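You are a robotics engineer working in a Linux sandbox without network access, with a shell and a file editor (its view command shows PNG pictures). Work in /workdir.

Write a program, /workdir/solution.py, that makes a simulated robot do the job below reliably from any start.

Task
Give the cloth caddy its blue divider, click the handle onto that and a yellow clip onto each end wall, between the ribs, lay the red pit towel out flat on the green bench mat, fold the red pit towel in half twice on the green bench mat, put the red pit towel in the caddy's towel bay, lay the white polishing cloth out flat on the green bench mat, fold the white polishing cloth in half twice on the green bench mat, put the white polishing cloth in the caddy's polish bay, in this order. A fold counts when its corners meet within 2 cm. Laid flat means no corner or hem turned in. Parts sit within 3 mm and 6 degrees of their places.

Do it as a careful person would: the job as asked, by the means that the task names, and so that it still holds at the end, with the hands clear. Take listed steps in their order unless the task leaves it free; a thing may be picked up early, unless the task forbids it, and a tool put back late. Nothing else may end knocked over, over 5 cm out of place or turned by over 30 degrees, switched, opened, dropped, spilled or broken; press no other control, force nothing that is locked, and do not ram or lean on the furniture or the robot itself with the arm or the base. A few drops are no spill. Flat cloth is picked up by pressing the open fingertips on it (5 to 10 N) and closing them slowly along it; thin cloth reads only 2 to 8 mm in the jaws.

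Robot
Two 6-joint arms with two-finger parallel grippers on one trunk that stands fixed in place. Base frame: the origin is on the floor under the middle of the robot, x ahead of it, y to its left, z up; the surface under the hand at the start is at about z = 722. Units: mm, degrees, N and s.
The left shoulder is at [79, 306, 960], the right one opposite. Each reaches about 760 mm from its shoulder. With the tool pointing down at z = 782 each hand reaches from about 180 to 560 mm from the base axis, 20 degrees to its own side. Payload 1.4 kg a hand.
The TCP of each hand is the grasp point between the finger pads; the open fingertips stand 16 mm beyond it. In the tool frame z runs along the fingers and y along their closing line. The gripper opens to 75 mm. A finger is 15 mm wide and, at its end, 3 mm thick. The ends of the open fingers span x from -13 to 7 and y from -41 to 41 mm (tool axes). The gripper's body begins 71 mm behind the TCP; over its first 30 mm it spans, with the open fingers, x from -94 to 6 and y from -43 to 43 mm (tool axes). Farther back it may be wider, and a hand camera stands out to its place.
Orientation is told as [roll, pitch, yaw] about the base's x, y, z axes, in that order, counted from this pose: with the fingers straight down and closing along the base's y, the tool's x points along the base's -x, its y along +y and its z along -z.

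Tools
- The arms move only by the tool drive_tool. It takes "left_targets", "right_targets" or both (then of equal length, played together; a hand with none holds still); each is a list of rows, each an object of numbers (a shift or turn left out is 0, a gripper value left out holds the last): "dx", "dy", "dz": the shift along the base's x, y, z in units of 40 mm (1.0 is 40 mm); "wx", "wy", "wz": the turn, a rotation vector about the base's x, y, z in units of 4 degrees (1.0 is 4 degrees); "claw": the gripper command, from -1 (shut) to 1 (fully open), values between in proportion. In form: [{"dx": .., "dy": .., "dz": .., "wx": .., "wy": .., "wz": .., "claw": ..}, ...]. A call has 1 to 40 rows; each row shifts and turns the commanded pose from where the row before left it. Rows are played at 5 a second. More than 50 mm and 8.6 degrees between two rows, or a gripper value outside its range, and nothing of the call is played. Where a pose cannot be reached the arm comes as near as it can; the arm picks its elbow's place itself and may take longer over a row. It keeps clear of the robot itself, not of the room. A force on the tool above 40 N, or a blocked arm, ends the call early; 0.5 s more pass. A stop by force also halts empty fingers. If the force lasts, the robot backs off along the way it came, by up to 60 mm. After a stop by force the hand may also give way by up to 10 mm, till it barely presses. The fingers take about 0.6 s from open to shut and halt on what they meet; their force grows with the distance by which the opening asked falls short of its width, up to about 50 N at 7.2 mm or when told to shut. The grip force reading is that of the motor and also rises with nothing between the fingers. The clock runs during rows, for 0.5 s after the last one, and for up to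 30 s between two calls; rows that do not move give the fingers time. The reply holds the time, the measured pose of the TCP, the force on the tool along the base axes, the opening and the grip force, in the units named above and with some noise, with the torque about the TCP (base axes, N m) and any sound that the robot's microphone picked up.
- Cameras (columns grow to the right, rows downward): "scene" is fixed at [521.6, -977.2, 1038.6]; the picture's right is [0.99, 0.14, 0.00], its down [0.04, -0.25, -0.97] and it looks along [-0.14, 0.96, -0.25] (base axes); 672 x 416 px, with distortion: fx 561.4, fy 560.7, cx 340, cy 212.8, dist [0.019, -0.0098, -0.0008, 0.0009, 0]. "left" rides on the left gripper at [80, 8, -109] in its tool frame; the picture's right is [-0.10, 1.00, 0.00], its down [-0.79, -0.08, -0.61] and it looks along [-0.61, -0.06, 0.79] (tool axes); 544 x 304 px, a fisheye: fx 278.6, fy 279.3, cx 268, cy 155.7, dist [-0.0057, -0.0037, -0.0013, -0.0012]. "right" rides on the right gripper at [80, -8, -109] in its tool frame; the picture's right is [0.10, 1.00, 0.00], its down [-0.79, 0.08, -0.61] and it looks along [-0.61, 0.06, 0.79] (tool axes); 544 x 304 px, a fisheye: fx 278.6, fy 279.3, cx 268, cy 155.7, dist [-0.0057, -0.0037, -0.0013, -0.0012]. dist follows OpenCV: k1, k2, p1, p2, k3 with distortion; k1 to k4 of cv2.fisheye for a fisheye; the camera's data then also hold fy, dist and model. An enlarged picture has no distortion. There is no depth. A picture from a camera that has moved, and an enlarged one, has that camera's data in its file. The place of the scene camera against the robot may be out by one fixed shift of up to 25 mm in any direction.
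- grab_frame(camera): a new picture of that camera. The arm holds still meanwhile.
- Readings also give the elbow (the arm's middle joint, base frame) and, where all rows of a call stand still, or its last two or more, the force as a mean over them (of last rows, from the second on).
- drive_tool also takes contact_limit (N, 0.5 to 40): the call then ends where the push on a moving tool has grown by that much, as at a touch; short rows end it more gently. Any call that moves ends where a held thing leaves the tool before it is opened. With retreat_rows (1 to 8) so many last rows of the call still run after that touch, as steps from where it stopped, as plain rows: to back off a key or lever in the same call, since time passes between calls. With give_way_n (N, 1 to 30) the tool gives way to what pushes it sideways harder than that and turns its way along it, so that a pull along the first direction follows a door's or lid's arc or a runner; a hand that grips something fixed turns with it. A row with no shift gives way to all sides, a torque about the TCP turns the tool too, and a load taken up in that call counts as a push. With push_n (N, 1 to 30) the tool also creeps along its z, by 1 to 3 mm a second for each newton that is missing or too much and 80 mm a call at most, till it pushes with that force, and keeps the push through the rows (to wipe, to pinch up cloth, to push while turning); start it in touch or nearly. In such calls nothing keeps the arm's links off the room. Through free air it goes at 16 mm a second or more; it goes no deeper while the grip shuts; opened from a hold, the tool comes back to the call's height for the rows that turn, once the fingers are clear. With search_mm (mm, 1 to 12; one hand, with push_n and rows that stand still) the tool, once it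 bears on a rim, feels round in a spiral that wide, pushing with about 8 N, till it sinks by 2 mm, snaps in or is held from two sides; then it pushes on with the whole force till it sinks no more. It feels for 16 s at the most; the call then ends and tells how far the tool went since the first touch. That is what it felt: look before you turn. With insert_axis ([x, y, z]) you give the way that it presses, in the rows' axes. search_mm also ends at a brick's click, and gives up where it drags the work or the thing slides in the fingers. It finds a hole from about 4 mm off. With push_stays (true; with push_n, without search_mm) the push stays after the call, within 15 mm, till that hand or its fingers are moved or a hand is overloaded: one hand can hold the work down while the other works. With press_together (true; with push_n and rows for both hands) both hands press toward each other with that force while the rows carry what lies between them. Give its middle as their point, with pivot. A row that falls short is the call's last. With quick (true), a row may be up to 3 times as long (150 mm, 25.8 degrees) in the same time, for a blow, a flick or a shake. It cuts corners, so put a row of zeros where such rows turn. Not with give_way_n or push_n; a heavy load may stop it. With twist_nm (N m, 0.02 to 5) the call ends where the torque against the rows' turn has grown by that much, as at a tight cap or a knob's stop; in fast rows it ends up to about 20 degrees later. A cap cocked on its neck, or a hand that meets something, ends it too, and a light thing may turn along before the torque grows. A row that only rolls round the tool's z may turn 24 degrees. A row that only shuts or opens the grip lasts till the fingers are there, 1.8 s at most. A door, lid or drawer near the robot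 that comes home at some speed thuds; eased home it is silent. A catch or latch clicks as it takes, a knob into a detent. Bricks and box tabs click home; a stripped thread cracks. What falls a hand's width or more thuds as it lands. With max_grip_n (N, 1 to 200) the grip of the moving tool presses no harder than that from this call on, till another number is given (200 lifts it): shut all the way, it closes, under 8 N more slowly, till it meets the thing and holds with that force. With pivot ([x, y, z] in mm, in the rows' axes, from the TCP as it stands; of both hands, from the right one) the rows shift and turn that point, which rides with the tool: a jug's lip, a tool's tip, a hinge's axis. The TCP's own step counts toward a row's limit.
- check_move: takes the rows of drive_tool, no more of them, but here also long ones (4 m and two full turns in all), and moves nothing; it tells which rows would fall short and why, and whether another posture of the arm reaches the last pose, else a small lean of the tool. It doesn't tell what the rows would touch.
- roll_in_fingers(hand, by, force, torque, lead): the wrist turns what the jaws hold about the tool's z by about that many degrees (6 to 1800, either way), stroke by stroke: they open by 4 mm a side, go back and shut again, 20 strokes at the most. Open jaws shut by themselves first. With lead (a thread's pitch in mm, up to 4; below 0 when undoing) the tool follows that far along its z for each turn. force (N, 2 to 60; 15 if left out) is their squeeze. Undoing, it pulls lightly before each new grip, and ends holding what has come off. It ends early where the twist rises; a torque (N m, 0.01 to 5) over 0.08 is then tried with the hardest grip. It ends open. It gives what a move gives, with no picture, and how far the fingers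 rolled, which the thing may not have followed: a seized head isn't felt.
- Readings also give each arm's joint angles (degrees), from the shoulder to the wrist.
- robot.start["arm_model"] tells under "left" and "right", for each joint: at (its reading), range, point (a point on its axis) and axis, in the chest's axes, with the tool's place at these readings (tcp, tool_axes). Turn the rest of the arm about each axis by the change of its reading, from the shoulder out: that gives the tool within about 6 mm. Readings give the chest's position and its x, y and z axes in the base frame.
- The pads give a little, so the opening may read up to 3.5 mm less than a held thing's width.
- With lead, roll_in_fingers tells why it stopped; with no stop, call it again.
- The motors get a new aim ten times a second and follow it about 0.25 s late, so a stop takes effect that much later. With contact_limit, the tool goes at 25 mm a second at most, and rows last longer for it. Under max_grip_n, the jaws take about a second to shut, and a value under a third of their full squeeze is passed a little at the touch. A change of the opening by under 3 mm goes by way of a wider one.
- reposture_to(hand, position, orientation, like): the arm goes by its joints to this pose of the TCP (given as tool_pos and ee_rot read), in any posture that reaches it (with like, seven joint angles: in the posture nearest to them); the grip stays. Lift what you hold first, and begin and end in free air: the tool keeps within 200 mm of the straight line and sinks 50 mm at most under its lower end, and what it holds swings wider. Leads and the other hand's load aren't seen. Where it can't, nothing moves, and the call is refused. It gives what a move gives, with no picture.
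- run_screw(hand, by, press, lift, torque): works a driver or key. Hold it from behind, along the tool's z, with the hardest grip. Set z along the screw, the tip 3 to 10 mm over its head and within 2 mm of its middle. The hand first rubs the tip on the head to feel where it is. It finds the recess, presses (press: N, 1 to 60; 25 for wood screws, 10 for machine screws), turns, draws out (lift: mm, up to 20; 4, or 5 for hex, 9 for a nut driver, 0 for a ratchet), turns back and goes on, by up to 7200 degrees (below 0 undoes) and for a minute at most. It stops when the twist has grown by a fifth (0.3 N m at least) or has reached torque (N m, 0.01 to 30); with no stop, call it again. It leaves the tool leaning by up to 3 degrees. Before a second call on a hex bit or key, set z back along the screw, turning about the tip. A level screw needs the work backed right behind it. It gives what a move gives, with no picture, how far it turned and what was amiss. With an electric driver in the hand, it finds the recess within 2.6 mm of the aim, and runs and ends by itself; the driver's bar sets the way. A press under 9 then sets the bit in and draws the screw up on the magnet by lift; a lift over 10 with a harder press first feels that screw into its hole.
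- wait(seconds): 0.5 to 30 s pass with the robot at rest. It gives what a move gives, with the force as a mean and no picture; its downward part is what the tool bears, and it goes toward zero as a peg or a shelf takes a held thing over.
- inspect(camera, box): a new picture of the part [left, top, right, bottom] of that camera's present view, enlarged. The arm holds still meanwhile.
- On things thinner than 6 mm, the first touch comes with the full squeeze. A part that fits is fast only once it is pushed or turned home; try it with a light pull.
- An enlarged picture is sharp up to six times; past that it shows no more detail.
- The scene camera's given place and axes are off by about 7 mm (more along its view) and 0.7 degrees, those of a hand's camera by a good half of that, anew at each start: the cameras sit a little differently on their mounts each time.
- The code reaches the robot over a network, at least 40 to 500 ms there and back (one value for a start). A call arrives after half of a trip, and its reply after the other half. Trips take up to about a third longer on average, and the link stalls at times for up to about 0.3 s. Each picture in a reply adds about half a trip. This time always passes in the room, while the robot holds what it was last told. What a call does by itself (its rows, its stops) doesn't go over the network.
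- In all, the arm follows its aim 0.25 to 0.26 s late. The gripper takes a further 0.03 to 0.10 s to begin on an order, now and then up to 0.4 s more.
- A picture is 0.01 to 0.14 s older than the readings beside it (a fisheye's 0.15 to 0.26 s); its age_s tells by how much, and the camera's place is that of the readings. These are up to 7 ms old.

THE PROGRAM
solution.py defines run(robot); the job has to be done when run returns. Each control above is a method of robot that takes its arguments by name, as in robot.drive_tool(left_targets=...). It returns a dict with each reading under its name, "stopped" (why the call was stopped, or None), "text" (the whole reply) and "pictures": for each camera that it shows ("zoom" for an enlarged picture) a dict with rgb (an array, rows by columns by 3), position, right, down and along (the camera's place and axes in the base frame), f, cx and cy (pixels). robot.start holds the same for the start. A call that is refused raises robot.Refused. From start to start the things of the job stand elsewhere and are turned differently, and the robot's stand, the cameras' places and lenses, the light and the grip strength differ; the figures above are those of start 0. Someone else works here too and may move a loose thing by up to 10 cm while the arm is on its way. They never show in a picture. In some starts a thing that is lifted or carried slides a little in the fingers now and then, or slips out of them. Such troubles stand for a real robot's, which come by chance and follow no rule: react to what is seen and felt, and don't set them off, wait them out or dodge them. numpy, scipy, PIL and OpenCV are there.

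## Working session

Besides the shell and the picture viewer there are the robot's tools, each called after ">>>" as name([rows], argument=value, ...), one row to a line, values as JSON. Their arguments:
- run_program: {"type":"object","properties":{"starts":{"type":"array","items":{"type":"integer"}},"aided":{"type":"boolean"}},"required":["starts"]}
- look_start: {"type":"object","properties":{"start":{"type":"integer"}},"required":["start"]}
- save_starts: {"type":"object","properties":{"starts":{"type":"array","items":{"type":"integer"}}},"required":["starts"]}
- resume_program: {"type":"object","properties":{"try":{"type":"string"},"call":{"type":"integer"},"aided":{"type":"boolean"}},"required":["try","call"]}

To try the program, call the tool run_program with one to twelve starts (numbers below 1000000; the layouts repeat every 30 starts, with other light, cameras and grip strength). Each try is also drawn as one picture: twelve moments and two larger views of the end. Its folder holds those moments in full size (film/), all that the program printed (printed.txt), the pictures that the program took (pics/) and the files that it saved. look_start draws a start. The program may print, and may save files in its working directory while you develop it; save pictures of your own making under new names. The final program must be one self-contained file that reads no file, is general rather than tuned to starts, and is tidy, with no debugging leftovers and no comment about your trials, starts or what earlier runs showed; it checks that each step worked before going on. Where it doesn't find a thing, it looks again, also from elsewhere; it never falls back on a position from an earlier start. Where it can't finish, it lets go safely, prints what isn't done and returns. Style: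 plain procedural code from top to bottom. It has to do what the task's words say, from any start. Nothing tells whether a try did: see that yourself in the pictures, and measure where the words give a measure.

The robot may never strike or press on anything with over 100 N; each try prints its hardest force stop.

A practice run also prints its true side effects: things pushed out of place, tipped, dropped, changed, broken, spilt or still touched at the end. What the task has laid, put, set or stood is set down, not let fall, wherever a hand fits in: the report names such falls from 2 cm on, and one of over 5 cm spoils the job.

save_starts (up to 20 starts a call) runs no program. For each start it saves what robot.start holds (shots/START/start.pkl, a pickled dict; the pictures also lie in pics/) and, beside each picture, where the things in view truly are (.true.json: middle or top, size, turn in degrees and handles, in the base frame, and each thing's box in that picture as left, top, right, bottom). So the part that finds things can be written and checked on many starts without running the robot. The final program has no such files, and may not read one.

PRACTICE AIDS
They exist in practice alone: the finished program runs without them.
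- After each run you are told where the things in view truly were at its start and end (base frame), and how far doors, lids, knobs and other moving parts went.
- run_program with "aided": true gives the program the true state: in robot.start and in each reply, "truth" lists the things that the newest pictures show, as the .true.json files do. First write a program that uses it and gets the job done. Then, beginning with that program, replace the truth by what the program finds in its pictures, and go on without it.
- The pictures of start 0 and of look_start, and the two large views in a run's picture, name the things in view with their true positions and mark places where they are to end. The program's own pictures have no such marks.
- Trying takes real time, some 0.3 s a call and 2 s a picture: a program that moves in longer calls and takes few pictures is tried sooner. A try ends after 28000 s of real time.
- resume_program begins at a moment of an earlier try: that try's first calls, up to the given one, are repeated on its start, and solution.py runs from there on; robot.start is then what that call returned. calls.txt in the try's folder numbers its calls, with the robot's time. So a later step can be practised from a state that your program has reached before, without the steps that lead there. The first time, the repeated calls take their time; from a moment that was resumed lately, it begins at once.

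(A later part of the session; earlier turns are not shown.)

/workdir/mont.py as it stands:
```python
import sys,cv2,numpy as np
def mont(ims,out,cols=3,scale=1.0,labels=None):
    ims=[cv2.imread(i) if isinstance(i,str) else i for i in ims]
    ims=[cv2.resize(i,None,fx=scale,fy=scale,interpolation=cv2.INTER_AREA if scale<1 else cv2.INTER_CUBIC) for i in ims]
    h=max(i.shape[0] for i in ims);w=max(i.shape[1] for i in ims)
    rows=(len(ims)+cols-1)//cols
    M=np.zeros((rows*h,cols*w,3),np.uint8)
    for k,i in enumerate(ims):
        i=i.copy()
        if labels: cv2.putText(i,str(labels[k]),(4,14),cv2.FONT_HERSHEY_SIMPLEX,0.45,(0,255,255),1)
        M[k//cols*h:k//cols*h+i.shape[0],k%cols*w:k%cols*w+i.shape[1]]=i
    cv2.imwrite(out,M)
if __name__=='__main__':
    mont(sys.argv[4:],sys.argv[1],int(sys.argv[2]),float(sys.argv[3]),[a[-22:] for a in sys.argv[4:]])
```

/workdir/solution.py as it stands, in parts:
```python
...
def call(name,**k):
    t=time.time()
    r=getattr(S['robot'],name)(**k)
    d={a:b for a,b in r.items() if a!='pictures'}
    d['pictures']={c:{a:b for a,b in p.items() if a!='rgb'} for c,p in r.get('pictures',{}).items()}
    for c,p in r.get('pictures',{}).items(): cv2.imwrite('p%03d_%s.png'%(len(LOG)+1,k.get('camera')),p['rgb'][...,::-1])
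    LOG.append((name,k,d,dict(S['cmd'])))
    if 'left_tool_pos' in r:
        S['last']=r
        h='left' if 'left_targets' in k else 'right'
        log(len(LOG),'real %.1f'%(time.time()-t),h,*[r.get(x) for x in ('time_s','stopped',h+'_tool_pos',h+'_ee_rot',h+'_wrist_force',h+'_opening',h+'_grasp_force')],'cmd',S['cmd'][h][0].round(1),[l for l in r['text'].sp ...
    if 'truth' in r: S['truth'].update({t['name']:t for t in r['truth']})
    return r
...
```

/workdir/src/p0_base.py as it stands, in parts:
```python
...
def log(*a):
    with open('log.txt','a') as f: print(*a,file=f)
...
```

```bash
cd /workdir; ps aux --sort=-%cpu | head -4 | cut -c1-150; python3 - <<'E'
import pickle
L,st=pickle.load(open('runs/005_start6/log.pkl','rb'))
for i in (8,11,12): print(i,[l for l in L[i-1][2]['text'].split('\n') if not l.startswith(('left_','right_','chest'))],[k for k in L[i-1][2] if not k.startswith(('left_','right_'))])
E
for s in 2 20 9 5 12; do grep -E "^(3|4|12|14|15) " runs/005_start$s/log.txt | sed -e 's/.*\] \([0-9.]* [0-9.]*\) cmd.*/\1/' | paste -s;  sed -n -e "s/.*'centre\(.*\)'corners.*own_c/\1 own_c/p" runs/005_start$s/log.txt | head -3; done
python3 mont.py v/a.png 6 0.6 runs/005_start{2,6,20,9,5,12}/p005_left.png runs/005_start{2,6,20,9,5,12}/p009_right.png; cat runs/005_start2/pics/*zoom.json | head -c 500
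```

```text
USER       PID %CPU %MEM    VSZ   RSS TTY      STAT START   TIME COMMAND
root         1  0.2  0.3  65348 13184 ?        S<Ll 13:22   1:11 /process_api --firecracker-init --addr 0.0.0.0:2024 --max-ws-buffer-size 32768 --bloc
root      1519  0.1  0.0      0     0 ?        I    21:26   0:00 [kdamond.0]
8 ['time_s: 23.5', 'right hand out of reach, approached as far as the arm can: row 5 (row 5: joint 4 at its end (1 is at the shoulder); short by 25.0 mm and 2.0 degrees)', "right joints allow a turn about the tool's z of: [100.0, -140.0]"] ['stopped', 'text', 'time_s', 'right hand out of reach, approached as far as the arm can', "right joints allow a turn about the tool's z of", 'chest position', 'chest axes', 'truth', 'pictures']
11 ['time_s: 28.8', "right joints allow a turn about the tool's z of: [40.0, -200.0]", 'stops so far: 1, the hardest at 45 N'] ['stopped', 'text', 'time_s', "right joints allow a turn about the tool's z of", 'chest position', 'chest axes', 'stops so far', 'truth', 'pictures']
12 ['time_s: 33.5', "right joints allow a turn about the tool's z of: [40.0, -200.0]", 'stops so far: 1, the hardest at 45 N'] ['stopped', 'text', 'time_s', "right joints allow a turn about the tool's z of", 'chest position', 'chest axes', 'stops so far', 'truth', 'pictures']
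4.3 57.1	4.2 56.9	22.6 0.1	19.4 0.1	19.4 0.0
': [431.0, -228.0, 1004.0],  own_corners': [[371.0, -263.0, 981.0], [471.0, -226.0, 860.0], [475.0, -249.0, 984.0], [457.0, -174.0, 1019.0]], 'lies_open': 0.13}
': [377.0, -117.0, 738.0],  own_corners': [[312.0, -147.0, 725.0], [501.0, -207.0, 733.0], [400.0, -161.0, 729.0], [404.0, -91.0, 725.0]], 'lies_open': 0.29}
': [390.0, -122.0, 736.0],  own_corners': [[307.0, -147.0, 725.0], [507.0, -208.0, 728.0], [414.0, -171.0, 728.0], [404.0, -91.0, 725.0]], 'lies_open': 0.29}
4.7 8.1	4.5 6.3	6.7 8.0	2.1 59.5	2.1 60.2
': [422.0, -276.0, 992.0],  own_corners': [[332.0, -275.0, 950.0], [431.0, -305.0, 844.0], [476.0, -266.0, 964.0], [443.0, -236.0, 982.0]], 'lies_open': 0.15}
': [374.0, -179.0, 737.0],  own_corners': [[328.0, -240.0, 725.0], [427.0, -316.0, 728.0], [445.0, -194.0, 725.0], [392.0, -167.0, 728.0]], 'lies_open': 0.34}
': [371.0, -296.0, 1029.0],  own_corners': [[357.0, -292.0, 950.0], [387.0, -225.0, 1045.0], [372.0, -288.0, 940.0], [354.0, -317.0, 915.0]], 'lies_open': 0.16}
6.5 17.9	6.2 16.9	18.4 0.4	17.6 0.4	15.0 0.0
': [410.0, -232.0, 972.0],  own_corners': [[380.0, -241.0, 893.0], [346.0, -264.0, 899.0], [461.0, -260.0, 879.0], [436.0, -198.0, 903.0]], 'lies_open': 0.19}
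': [360.0, -148.0, 742.0],  own_corners': [[365.0, -215.0, 730.0], [334.0, -234.0, 727.0], [384.0, -233.0, 729.0], [458.0, -168.0, 727.0]], 'lies_open': 0.3}
': [367.0, -203.0, 747.0],  own_corners': [[447.0, -207.0, 732.0], [455.0, -249.0, 727.0], [430.0, -223.0, 728.0], [392.0, -184.0, 727.0]], 'lies_open': 0.24}
3.4 54.9	2.8 54.5	0.0 42.2	0.0 41.9	54.2 0.1
': [392.0, -221.0, 963.0],  own_corners': [[374.0, -236.0, 874.0], [379.0, -273.0, 895.0], [452.0, -239.0, 881.0], [409.0, -165.0, 878.0]], 'lies_open': 0.19}
': [361.0, -139.0, 744.0],  own_corners': [[390.0, -216.0, 728.0], [393.0, -217.0, 742.0], [454.0, -139.0, 727.0], [430.0, -118.0, 747.0]], 'lies_open': 0.27}
': [361.0, -152.0, 741.0],  own_corners': [[374.0, -222.0, 727.0], [364.0, -236.0, 727.0], [450.0, -144.0, 727.0], [440.0, -140.0, 745.0]], 'lies_open': 0.27}
10.2 59.9	9.7 60.4	8.2 23.2	7.7 21.4	7.4 20.3
': [354.0, -274.0, 995.0],  own_corners': [[264.0, -256.0, 1022.0], [331.0, -311.0, 928.0], [397.0, -274.0, 887.0], [333.0, -254.0, 889.0]], 'lies_open': 0.18}
': [294.0, -158.0, 737.0],  own_corners': [[181.0, -169.0, 726.0], [298.0, -249.0, 727.0], [403.0, -215.0, 729.0], [347.0, -241.0, 738.0]], 'lies_open': 0.38}
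': [321.0, -288.0, 1029.0],  own_corners': [[325.0, -328.0, 892.0], [384.0, -295.0, 1075.0], [389.0, -227.0, 1118.0], [354.0, -240.0, 918.0]], 'lies_open': 0.17}
{"position": [402.1, 238.7, 982.5], "right": [0.9964, -0.0613, 0.0593], "down": [-0.0675, -0.1398, 0.9878], "along": [-0.0522, -0.9883, -0.1435], "f": 304.6, "cx": 263.1, "cy": 360.0, "age_s": 0.194}{"position": [307.9, -126.7, 1067.3], "right": [-0.0908, 0.9957, 0.0137], "down": [0.8824, 0.0741, 0.4648], "along": [0.4618, 0.0543, -0.8853], "f": 304.6, "cx": 263.1, "cy": 360.0, "age_s": 0.245}{"position": [345.7, -86.8, 842.7], "right": [0.4834, 0.8754, -0.0036], "down": [0.6429, -0.3522, 0.6801
```

View /workdir/v/a.png

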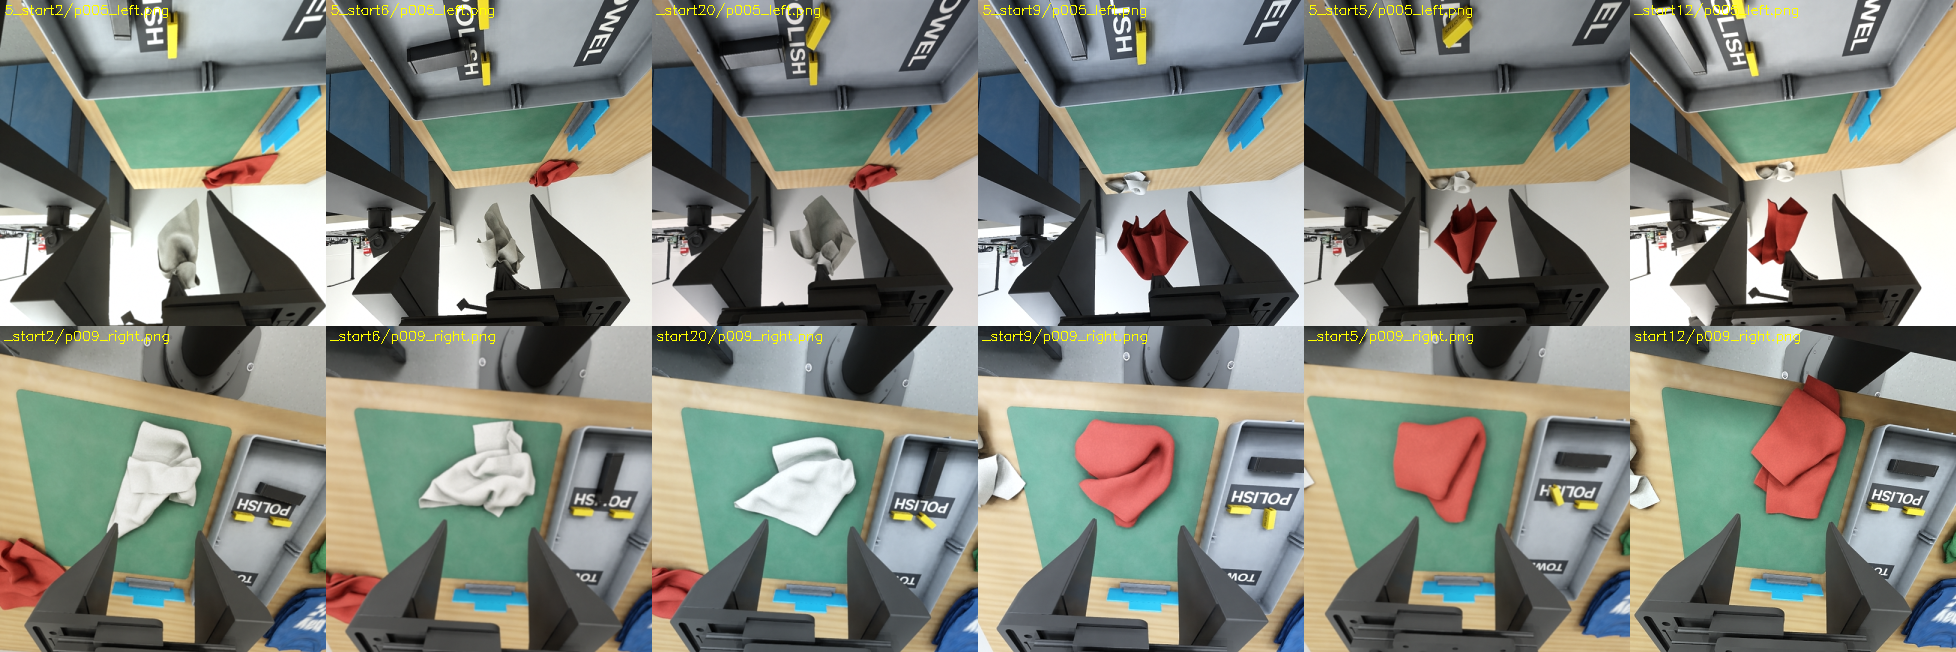

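```bash
cd /workdir; grep -E "^(10|11|12) " runs/005_start2/log.txt | cut -c1-250; python3 - <<'E'
import pickle
L,st=pickle.load(open('runs/005_start2/log.pkl','rb'))
print([l for l in L[11][2]['text'].split('\n') if not l.startswith(('left_','right_','chest'))])
E
cat > mock.py <<'E'
"""Dry run of solution.py against a kinematic stand-in (no physics, stale pictures)."""
import sys,os,pickle,json,time,copy,traceback,numpy as np
from scipy.spatial.transform import Rotation as Rot
class Robot:
    class Refused(Exception): pass
    def __init__(s,n):
        s.start=pickle.load(open(f'/workdir/shots/{n%30}/start.pkl','rb'));th={}
        for c in ['scene','left','right']:
            for t in json.load(open(f'/workdir/shots/{n%30}/pics/000_{c}.true.json'))['things']: th[(t['name'],str(t.get('centre')))]=t
        s.start['truth']=list(th.values());s.st={k:copy.deepcopy(v) for k,v in s.start.items() if k!='pictures'};s.n=0;s.low=1e9
    def reply(s): s.n+=1;return dict(copy.deepcopy(s.st),pictures={})
    def wait(s,seconds): s.st['time_s']+=seconds;return s.reply()
    def drive_tool(s,**k):
        ns={len(k[h+'_targets']) for h in('left','right') if h+'_targets' in k};assert len(ns)==1 and 1<=min(ns)<=40,ns
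        json.dumps(k);q=3 if k.get('quick') else 1
        for h in('left','right'):
            for r in k.get(h+'_targets',[]):
                d=40*np.array([r.get(a,0) for a in('dx','dy','dz')],float);w=4*np.array([r.get(a,0) for a in('wx','wy','wz')],float)
                assert np.linalg.norm(d)<=50*q and np.linalg.norm(w)<=8.6*q and abs(r.get('claw',0))<=1,(d,w)
                s.st[h+'_tool_pos']=list(s.st[h+'_tool_pos']+d);s.low=min(s.low,s.st[h+'_tool_pos'][2])
                s.st[h+'_ee_rot']=list((Rot.from_rotvec(w,degrees=True)*Rot.from_euler('xyz',s.st[h+'_ee_rot'],degrees=True)).as_euler('xyz',degrees=True))
                if 'claw' in r: s.st[h+'_opening']=max(3,37.5*(r['claw']+1))
        s.st['time_s']+=.2*min(ns)+.8
        return s.reply()
    def grab_frame(s,camera): s.n+=1;return dict(stopped=None,text='',truth=s.st['truth'],pictures={camera:s.start['pictures'][camera]})
    def inspect(s,camera,box):
        p=dict(s.start['pictures'][camera],rgb=np.zeros((544,544,3),np.uint8),f=300.,cx=270.,cy=300.);[p.pop(k) for k in('fy','dist','model')]
        s.n+=1;return dict(stopped=None,text='',truth=s.st['truth'],pictures={'zoom':p})
for n in map(int,sys.argv[1:]):
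    d=f'/tmp/mock_start{n}';os.system(f'rm -rf {d}; mkdir -p {d}');os.chdir(d);G={'__name__':'solution'};t=time.time()
    exec(compile(open('/workdir/solution.py').read(),'/workdir/solution.py','exec'),G);r=Robot(n)
    try: G['run'](r)
    except Exception: traceback.print_exc()
    print(n,'calls',r.n,'sim s',round(r.st['time_s']),'lowest',round(r.low),'cpu',round(time.time()-t,1))
E
cat > src/p0_base.py <<'E'
import numpy as np, pickle, time, os, cv2, threading, math
from scipy.spatial.transform import Rotation as Rot
LOG=[]
S={}
def log(*a):
    with open('log.txt','a') as f: print(*a,file=f)
DOWN=np.diag([-1.,1,-1]); UP=np.array([0,0,1.])
SIDE={'left':1,'right':-1}
def rot(rpy): return Rot.from_euler('xyz',rpy,degrees=True).as_matrix()@DOWN
def rv(v): return cv2.Rodrigues(np.radians(np.array(v,float)))[0]
def vec(R): return Rot.from_matrix(R).as_rotvec(degrees=True)
def unit(v): v=np.array(v,float); return v/np.linalg.norm(v)
LIM=np.array([[-148,148],[-88,118],[2,175],[-88,88],[2,178],[-118,118]])
def ik(h,p,R):
    W=p-44.06*R[:,0]-166.3*R[:,2]-np.array([60,300*SIDE[h],960.])
    a=np.arctan2(W[1],W[0]); e=np.array([np.cos(a),np.sin(a),0]); n=np.array([-e[1],e[0],0])
    z=R[:,2]; t=np.arctan2(z@e,z[2])%(2*np.pi)
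    r=W@e-20-74*np.sin(t); hh=W[2]-74*np.cos(t); d=np.hypot(r,hh)
    if d>516.1 or d<20: return None
    b=np.arccos((d*d-264**2-252.2**2)/(2*264*252.2))
    q2=np.arctan2(r,hh)-np.arctan2(252.2*np.sin(b),264+252.2*np.cos(b))
    q3=b+np.radians(13.77); q4=t-q2-q3
    q5=np.pi/2-np.arcsin(np.clip(z@n,-1,1))
    x0=e*np.cos(t)-UP*np.sin(t)
    q6=np.arctan2(np.cross(x0,R[:,0])@z,x0@R[:,0])
    return np.degrees([a,q2,q3,q4,q5,q6])
def fk(h,q):
    a,q2,q3,q4,q5,q6=np.radians(q); t=q2+q3+q4; f=q2+q3-np.radians(13.77)
    e=np.array([np.cos(a),np.sin(a),0]); n=np.array([-e[1],e[0],0])
    W=np.array([60,300*SIDE[h],960.])+e*(20+264*np.sin(q2)+252.2*np.sin(f)+74*np.sin(t))+UP*(264*np.cos(q2)+252.2*np.cos(f)+74*np.cos(t))
    z=(e*np.sin(t)+UP*np.cos(t))*np.sin(q5)+n*np.cos(q5)
    x0=e*np.cos(t)-UP*np.sin(t); x=x0*np.cos(q6)+np.cross(z,x0)*np.sin(q6)
    return W+44.06*x+166.3*z,np.column_stack([x,np.cross(z,x),z])
def ok(h,p,R,m=4):
    q=ik(h,np.array(p,float),R)
    return q is not None and q[2]>45 and np.all(q>LIM[:,0]+m) and np.all(q<LIM[:,1]-m)
def azim(h,p): return np.degrees(np.arctan2(p[1]-300*SIDE[h],p[0]-60))
def orient(h,p,spin,tilt0=0):
    for t in sorted(range(-40,100,2),key=lambda t:abs(t-tilt0)):
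        R=rv([0,0,azim(h,p)])@rv([0,-t,0])@rot([0,0,spin])
        if ok(h,p,R): return R
    raise ValueError(('unreachable',h,p,spin))
def at(h,p,spin=0,tilt=0): return np.array(p,float),orient(h,p,spin,tilt)
def call(name,**k):
    t=time.time()
    r=getattr(S['robot'],name)(**k)
    d={a:b for a,b in r.items() if a!='pictures'}
    d['pictures']={c:{a:b for a,b in p.items() if a!='rgb'} for c,p in r.get('pictures',{}).items()}
    for c,p in r.get('pictures',{}).items(): cv2.imwrite('p%03d_%s.png'%(len(LOG)+1,k.get('camera')),p['rgb'][...,::-1])
    LOG.append((name,k,d,dict(S['cmd'])))
    if 'left_tool_pos' in r:
        S['last']=r
        for h in SIDE:
          if h+'_targets' in k: log(len(LOG),'real %.1f'%(time.time()-t),h,*[r.get(x) for x in ('time_s',h+'_tool_pos',h+'_wrist_force',h+'_opening',h+'_grasp_force')],'cmd',S['cmd'][h][0].round(1),[l for l in r['text'].split('\n') if not l.startswith(('left_','right_','chest','time','left joints','right joints','stops so'))])
    if 'truth' in r: S['truth'].update({t['name']:t for t in r['truth']})
    return r
def pose(h): return np.array(S['last'][h+'_tool_pos']),rot(S['last'][h+'_ee_rot'])
def row(a,b): return dict(zip(['dx','dy','dz','wx','wy','wz'],[float(x) for x in list((b[0]-a[0])/40)+list(vec(b[1]@a[1].T)/4)]))
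def rows_to(h,p=None,R=None,claw=None,step=35,turn=7,n=None,joint=False):
    p0,R0=S['cmd'][h]
    p=p0 if p is None else np.array(p,float); R=R0 if R is None else R
    d=p-p0; w=vec(R@R0.T)
    n=n or int(max(np.linalg.norm(d)/step,np.linalg.norm(w)/turn))+1
    P=[(p0+d*i/n,rv(w*i/n)@R0) for i in range(n+1)]
    if joint or not all(ok(h,*x,m=0.5) for x in P[1:-1]):
        qa,qb=ik(h,p0,R0),ik(h,p,R)
        for n in range(n,n+60):
            P=[fk(h,qa+(qb-qa)*i/n) for i in range(n+1)]
            if all(np.linalg.norm(a[0]-b[0])<max(step*1.2,10) and np.linalg.norm(vec(a[1]@b[1].T))<8.4 for a,b in zip(P,P[1:])): break
    rows=[row(a,b) for a,b in zip(P,P[1:])]
    if claw is not None:
        for i in range(n): rows[i]['claw']=float(np.clip((S['claw'][h]+(claw-S['claw'][h])*(i+1)/n)/37.5-1,-1,1))
        S['claw'][h]=claw
    S['cmd'][h]=(p,R)
    return rows
def play2(rows,**k):
    n=max(map(len,rows.values()))
    for i in range(0,n,40):
        r=call('drive_tool',**{h+'_targets':(rows[h]+[{}]*n)[:n][i:i+40] for h in rows},**k)
        if r['stopped'] or 'out of reach' in r['text']:
            for h in rows: S['cmd'][h]=pose(h)
            break
    for h in rows:
        if np.linalg.norm(S['cmd'][h][0]-pose(h)[0])>40: S['cmd'][h]=pose(h); log('RESYNC')
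    return r
def play(h,rows,**k): return play2({h:rows},**k)
def go(h,p=None,R=None,claw=None,step=35,turn=7,n=None,joint=False,**k): return play(h,rows_to(h,p,R,claw,step,turn,n,joint),**k)
def init(robot):
    S.update(robot=robot,last=robot.start,truth={t['name']:t for t in robot.start.get('truth',[])})
    if 'left_tool_pos' not in robot.start: S['last']=robot.wait(seconds=0.5)
    S['cmd']={h:pose(h) for h in SIDE}; S['claw']={h:S['last'][h+'_opening'] for h in SIDE}
def dump(): pickle.dump((LOG,{k:v for k,v in S['robot'].start.items() if k!='pictures'}),open('log.pkl','wb'))
def run(robot):
    def dog(): log('WATCHDOG'); dump(); os._exit(3)
    t=threading.Timer(LIMIT,dog); t.daemon=True; t.start()
    init(robot)
    try: main()
    finally: dump(); t.cancel()
E
cat > src/e2.py <<'E'
LIMIT=620
def main():
    n=int(os.getcwd().split('start')[-1]); log(time.strftime('%X'))
    if n>=30: calib(n)
    else: cloth(n)
    log(time.strftime('%X'))
def calib(n):
    rng=np.random.default_rng(n)
    mat=np.array(S['truth']['green bench mat']['top']); cad=np.array(S['truth']['cloth caddy']['centre'])
    go('left',[300,350,950],rot([0,0,0]))
    for h in ('right','left'):
        k=0
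        for _ in range(3000):
            c=mat+[0,60,0] if h=='right' else cad+[0,-70,-20]
            p=c+rng.uniform([-170,-150,0],[170,150,0])+[0,0,rng.uniform(125,300)]
            R=rv([0,0,azim(h,p)])@rv([rng.uniform(-20,20),rng.uniform(-25,25),0])@rot([0,0,rng.uniform(-100,100)])
            cam=p+R@[80,0,-109]; al=R@[-.3,0,.95]; hit=cam+al*(724-cam[2])/al[2]
            if not ok(h,p,R,8) or np.any(np.abs(hit-c)[:2]>[170,170]): continue
            k+=1
            play(h,rows_to(h,p,R,joint=True)+[{}]*2)
            call('inspect',camera=h,box=[90,0,454,200])
            if k<2: call('grab_frame',camera=h); call('inspect',camera=h,box=[150,0,394,200]); call('inspect',camera=h,box=[110,0,434,60])
            call('wait',seconds=0.5)
            if k%4==0:
                for i in range(8):
                    q=ik(h,*S['cmd'][h])+rng.normal(size=6)*[.7,1.2,1,1.5,1,1]
                    if ok(h,*fk(h,q)): go(h,*fk(h,q),n=2)
                call('wait',seconds=1)
            if k==22: break
        for c in (40,10,0,75):
            go(h,claw=c,n=3);call('inspect',camera=h,box=[170,60,370,260])
        go(h,[300,350*SIDE[h],980],rot([0,0,0]),joint=True)
    call('grab_frame',camera='scene')
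def corners(N): return np.array(S['truth'][N]['own_corners'])
def top(h,mat,N):
    go(h,*at(h,mat+[60,0,235],0,10),75,step=45)
    call('inspect',camera=h,box=[110,0,434,60]); log(S['truth'][N])
def lay(h,mat,L,spin):
    a=mat+[110,-120,L+10]; b=mat+[-110,110,35]
    play(h,rows_to(h,*at(h,a,spin))+rows_to(h,*at(h,a+[-10,10,-50],spin),step=30)+rows_to(h,*at(h,b,spin),step=30)+rows_to(h,claw=40,n=1)+rows_to(h,b+[-20,20,90]))
def pinch(h,N,i,inset,gap):
    C=corners(N); cen=np.array(S['truth'][N]['centre'])
    d=unit((cen-C[i])*[1,1,0]); g=C[i]+inset*d; g[2]=740
    spin=(np.degrees(np.arctan2(d[1],d[0]))-azim(h,g)+90)%180-90
    R=orient(h,g,spin); g=g-R@[-3,0,16]*[1,1,0]
    play(h,rows_to(h,g+45*UP,R,gap,joint=True)+rows_to(h,g+10*UP,step=12))
    g=g+(S['cmd'][h][0]-pose(h)[0])*[1,1,0]
    play(h,rows_to(h,g-14*UP,step=5)+[{}]+rows_to(h,claw=0,n=5)+[{}]*2+rows_to(h,g+50*UP,step=25))
    return spin
def airgrab(h,c,hang):
    o='left' if h=='right' else 'right'
    g=c+[0,0,18]; R=orient(h,g,0,66); g=g+R[:,2]*0
    play(h,rows_to(h,g-R[:,2]*80,R,70,joint=True)+rows_to(h,g,step=20))
    e=g-pose(h)[0]
    call('inspect',camera=h,box=[150,30,394,274])
    play(h,rows_to(h,g+e*.8,n=1)+rows_to(h,claw=0,n=3)+[{}])
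def cloth(n):
    h='right'; k=[2,6,20,1,9,5,12,3].index(n); N=['white polishing cloth','red pit towel'][k//4]; k%=4
    mat=np.array(S['truth']['green bench mat']['top'])
    go('left',*at('left',mat+[-130,230,250],0,50),joint=True)
    inset,gap=[(25,30),(32,40),(22,50),(28,22)][k]
    if N[0]=='w':
        g=np.array(S['truth'][N]['centre'])
        go(h,*at(h,[g[0],g[1],830]),60)
        play(h,rows_to(h,[g[0],g[1],738],step=20)+rows_to(h,claw=0,n=3)+[{}]+rows_to(h,[g[0]+30,g[1]+50,950]))
        call('grab_frame',camera='left');C=corners(N); i=np.argmin(C[:,2])
        lay(h,mat,950-C[i,2],0); top(h,mat,N)
    else: i=0; go(h,*at(h,[480,-400,900]))
    for rep in range(2):
        for t in range(3):
            spin=pinch(h,N,i,inset+6*t,gap+6*t)
            if S['last']['right_opening']>0.8: break
            call('inspect',camera=h,box=[170,20,370,220]); log('MISS')
        p=[mat[0]-40,mat[1]+20,1150]
        play(h,rows_to(h,*at(h,p,spin),step=45)+[{}])
        call('inspect',camera='left',box=[110,0,434,304]); log(S['truth'][N])
        C=corners(N); a=i; i=np.argmin(C[:,2])
        if rep==0: lay(h,mat,1150-C[i,2],spin); top(h,mat,N)
    cen=np.array(S['truth'][N]['centre']); toleft=unit(([60,300,0]-cen)*[1,1,0])
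    b=max([(a+1)%4,(a+3)%4],key=lambda j:(C[j]-cen)@toleft)
    airgrab('left',C[b],cen)
    call('grab_frame',camera='scene'); log(S['truth'][N])
    def both(c,half,tilt,n):
        return {x:rows_to(x,*at(x,c+[0,SIDE[x]*half,0],{'left':-30,'right':spin}[x],tilt),n=n,step=42) for x in SIDE}
    play2(both(mat+[-40,0,330],115,45,14))
    call('grab_frame',camera='scene'); log(S['truth'][N])
    play2(both(mat+[130,0,310],115,45,8))
    play2(both(mat+[-120,0,45],115,10,16))
    call('grab_frame',camera='scene')
    play2({x:rows_to(x,claw=30,n=2)+rows_to(x,S['cmd'][x][0]+[-30,10*SIDE[x],70]) for x in SIDE})
    go('left',[300,200,950],rot([0,0,0]),joint=True)
    top(h,mat,N)
E
cat src/p0_base.py src/e2.py > solution.py; timeout 300 python3 mock.py 2 6 20 1 9 5 12 3 30 31 37 54 2>&1 | tail -40
```

```text
10 real 5.4 right 26.4 None [422.6, -134.7, 733.8] [-1.3, -3.8, -33.2] [-10.2, -5.5, 36.8] 29.1 0.0 cmd [ 480.8 -192.3  735. ] []
11 real 5.0 right 27.6 None [423.6, -132.9, 739.1] [-0.3, -4.4, -33.3] [-1.3, -2.0, 24.7] 29.5 0.0 cmd [ 480.8 -192.3  735. ] []
12 real 6.1 right 29.1 stopped in row 2 (right hand): the held thing left the tool; the commanded pose is now the measured one [425.0, -131.0, 741.7] [0.3, -5.1, -34.5] [0.5, 0.1, 1.5] 22.6 0.1 cmd [ 480.8 -192.3  735. ] ['stopped in row 2 (right han
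['time_s: 29.1', "right joints allow a turn about the tool's z of: [60.0, -180.0]", 'stopped in row 2 (right hand): the held thing left the tool; the commanded pose is now the measured one']
  File "/workdir/solution.py", line 179, in cloth
    airgrab('left',C[b],cen)
    ~~~~~~~^^^^^^^^^^^^^^^^^
  File "/workdir/solution.py", line 150, in airgrab
    g=c+[0,0,18]; R=orient(h,g,0,66); g=g+R[:,2]*0
                    ~~~~~~^^^^^^^^^^
  File "/workdir/solution.py", line 42, in orient
    raise ValueError(('unreachable',h,p,spin))
ValueError: ('unreachable', 'left', array([ 644., -312.,  745.]), 0)
Traceback (most recent call last):
  File "/workdir/mock.py", line 32, in <module>
    try: G['run'](r)
         ~~~~~~~~^^^
  File "/workdir/solution.py", line 97, in run
    try: main()
         ~~~~^^
  File "/workdir/solution.py", line 103, in main
    else: cloth(n)
          ~~~~~^^^
  File "/workdir/solution.py", line 179, in cloth
    airgrab('left',C[b],cen)
    ~~~~~~~^^^^^^^^^^^^^^^^^
  File "/workdir/solution.py", line 150, in airgrab
    g=c+[0,0,18]; R=orient(h,g,0,66); g=g+R[:,2]*0
                    ~~~~~~^^^^^^^^^^
  File "/workdir/solution.py", line 42, in orient
    raise ValueError(('unreachable',h,p,spin))
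ValueError: ('unreachable', 'left', array([ 623., -349.,  745.]), 0)
2 calls 31 sim s 70 lowest 726 cpu 0.4
6 calls 18 sim s 47 lowest 726 cpu 0.1
20 calls 18 sim s 47 lowest 726 cpu 0.1
1 calls 18 sim s 46 lowest 726 cpu 0.1
9 calls 13 sim s 33 lowest 726 cpu 0.1
5 calls 13 sim s 34 lowest 726 cpu 0.1
12 calls 13 sim s 33 lowest 726 cpu 0.1
3 calls 13 sim s 34 lowest 726 cpu 0.1
30 calls 248 sim s 293 lowest 851 cpu 0.5
31 calls 248 sim s 297 lowest 827 cpu 0.5
37 calls 247 sim s 285 lowest 850 cpu 0.5
54 calls 248 sim s 301 lowest 827 cpu 0.5
```

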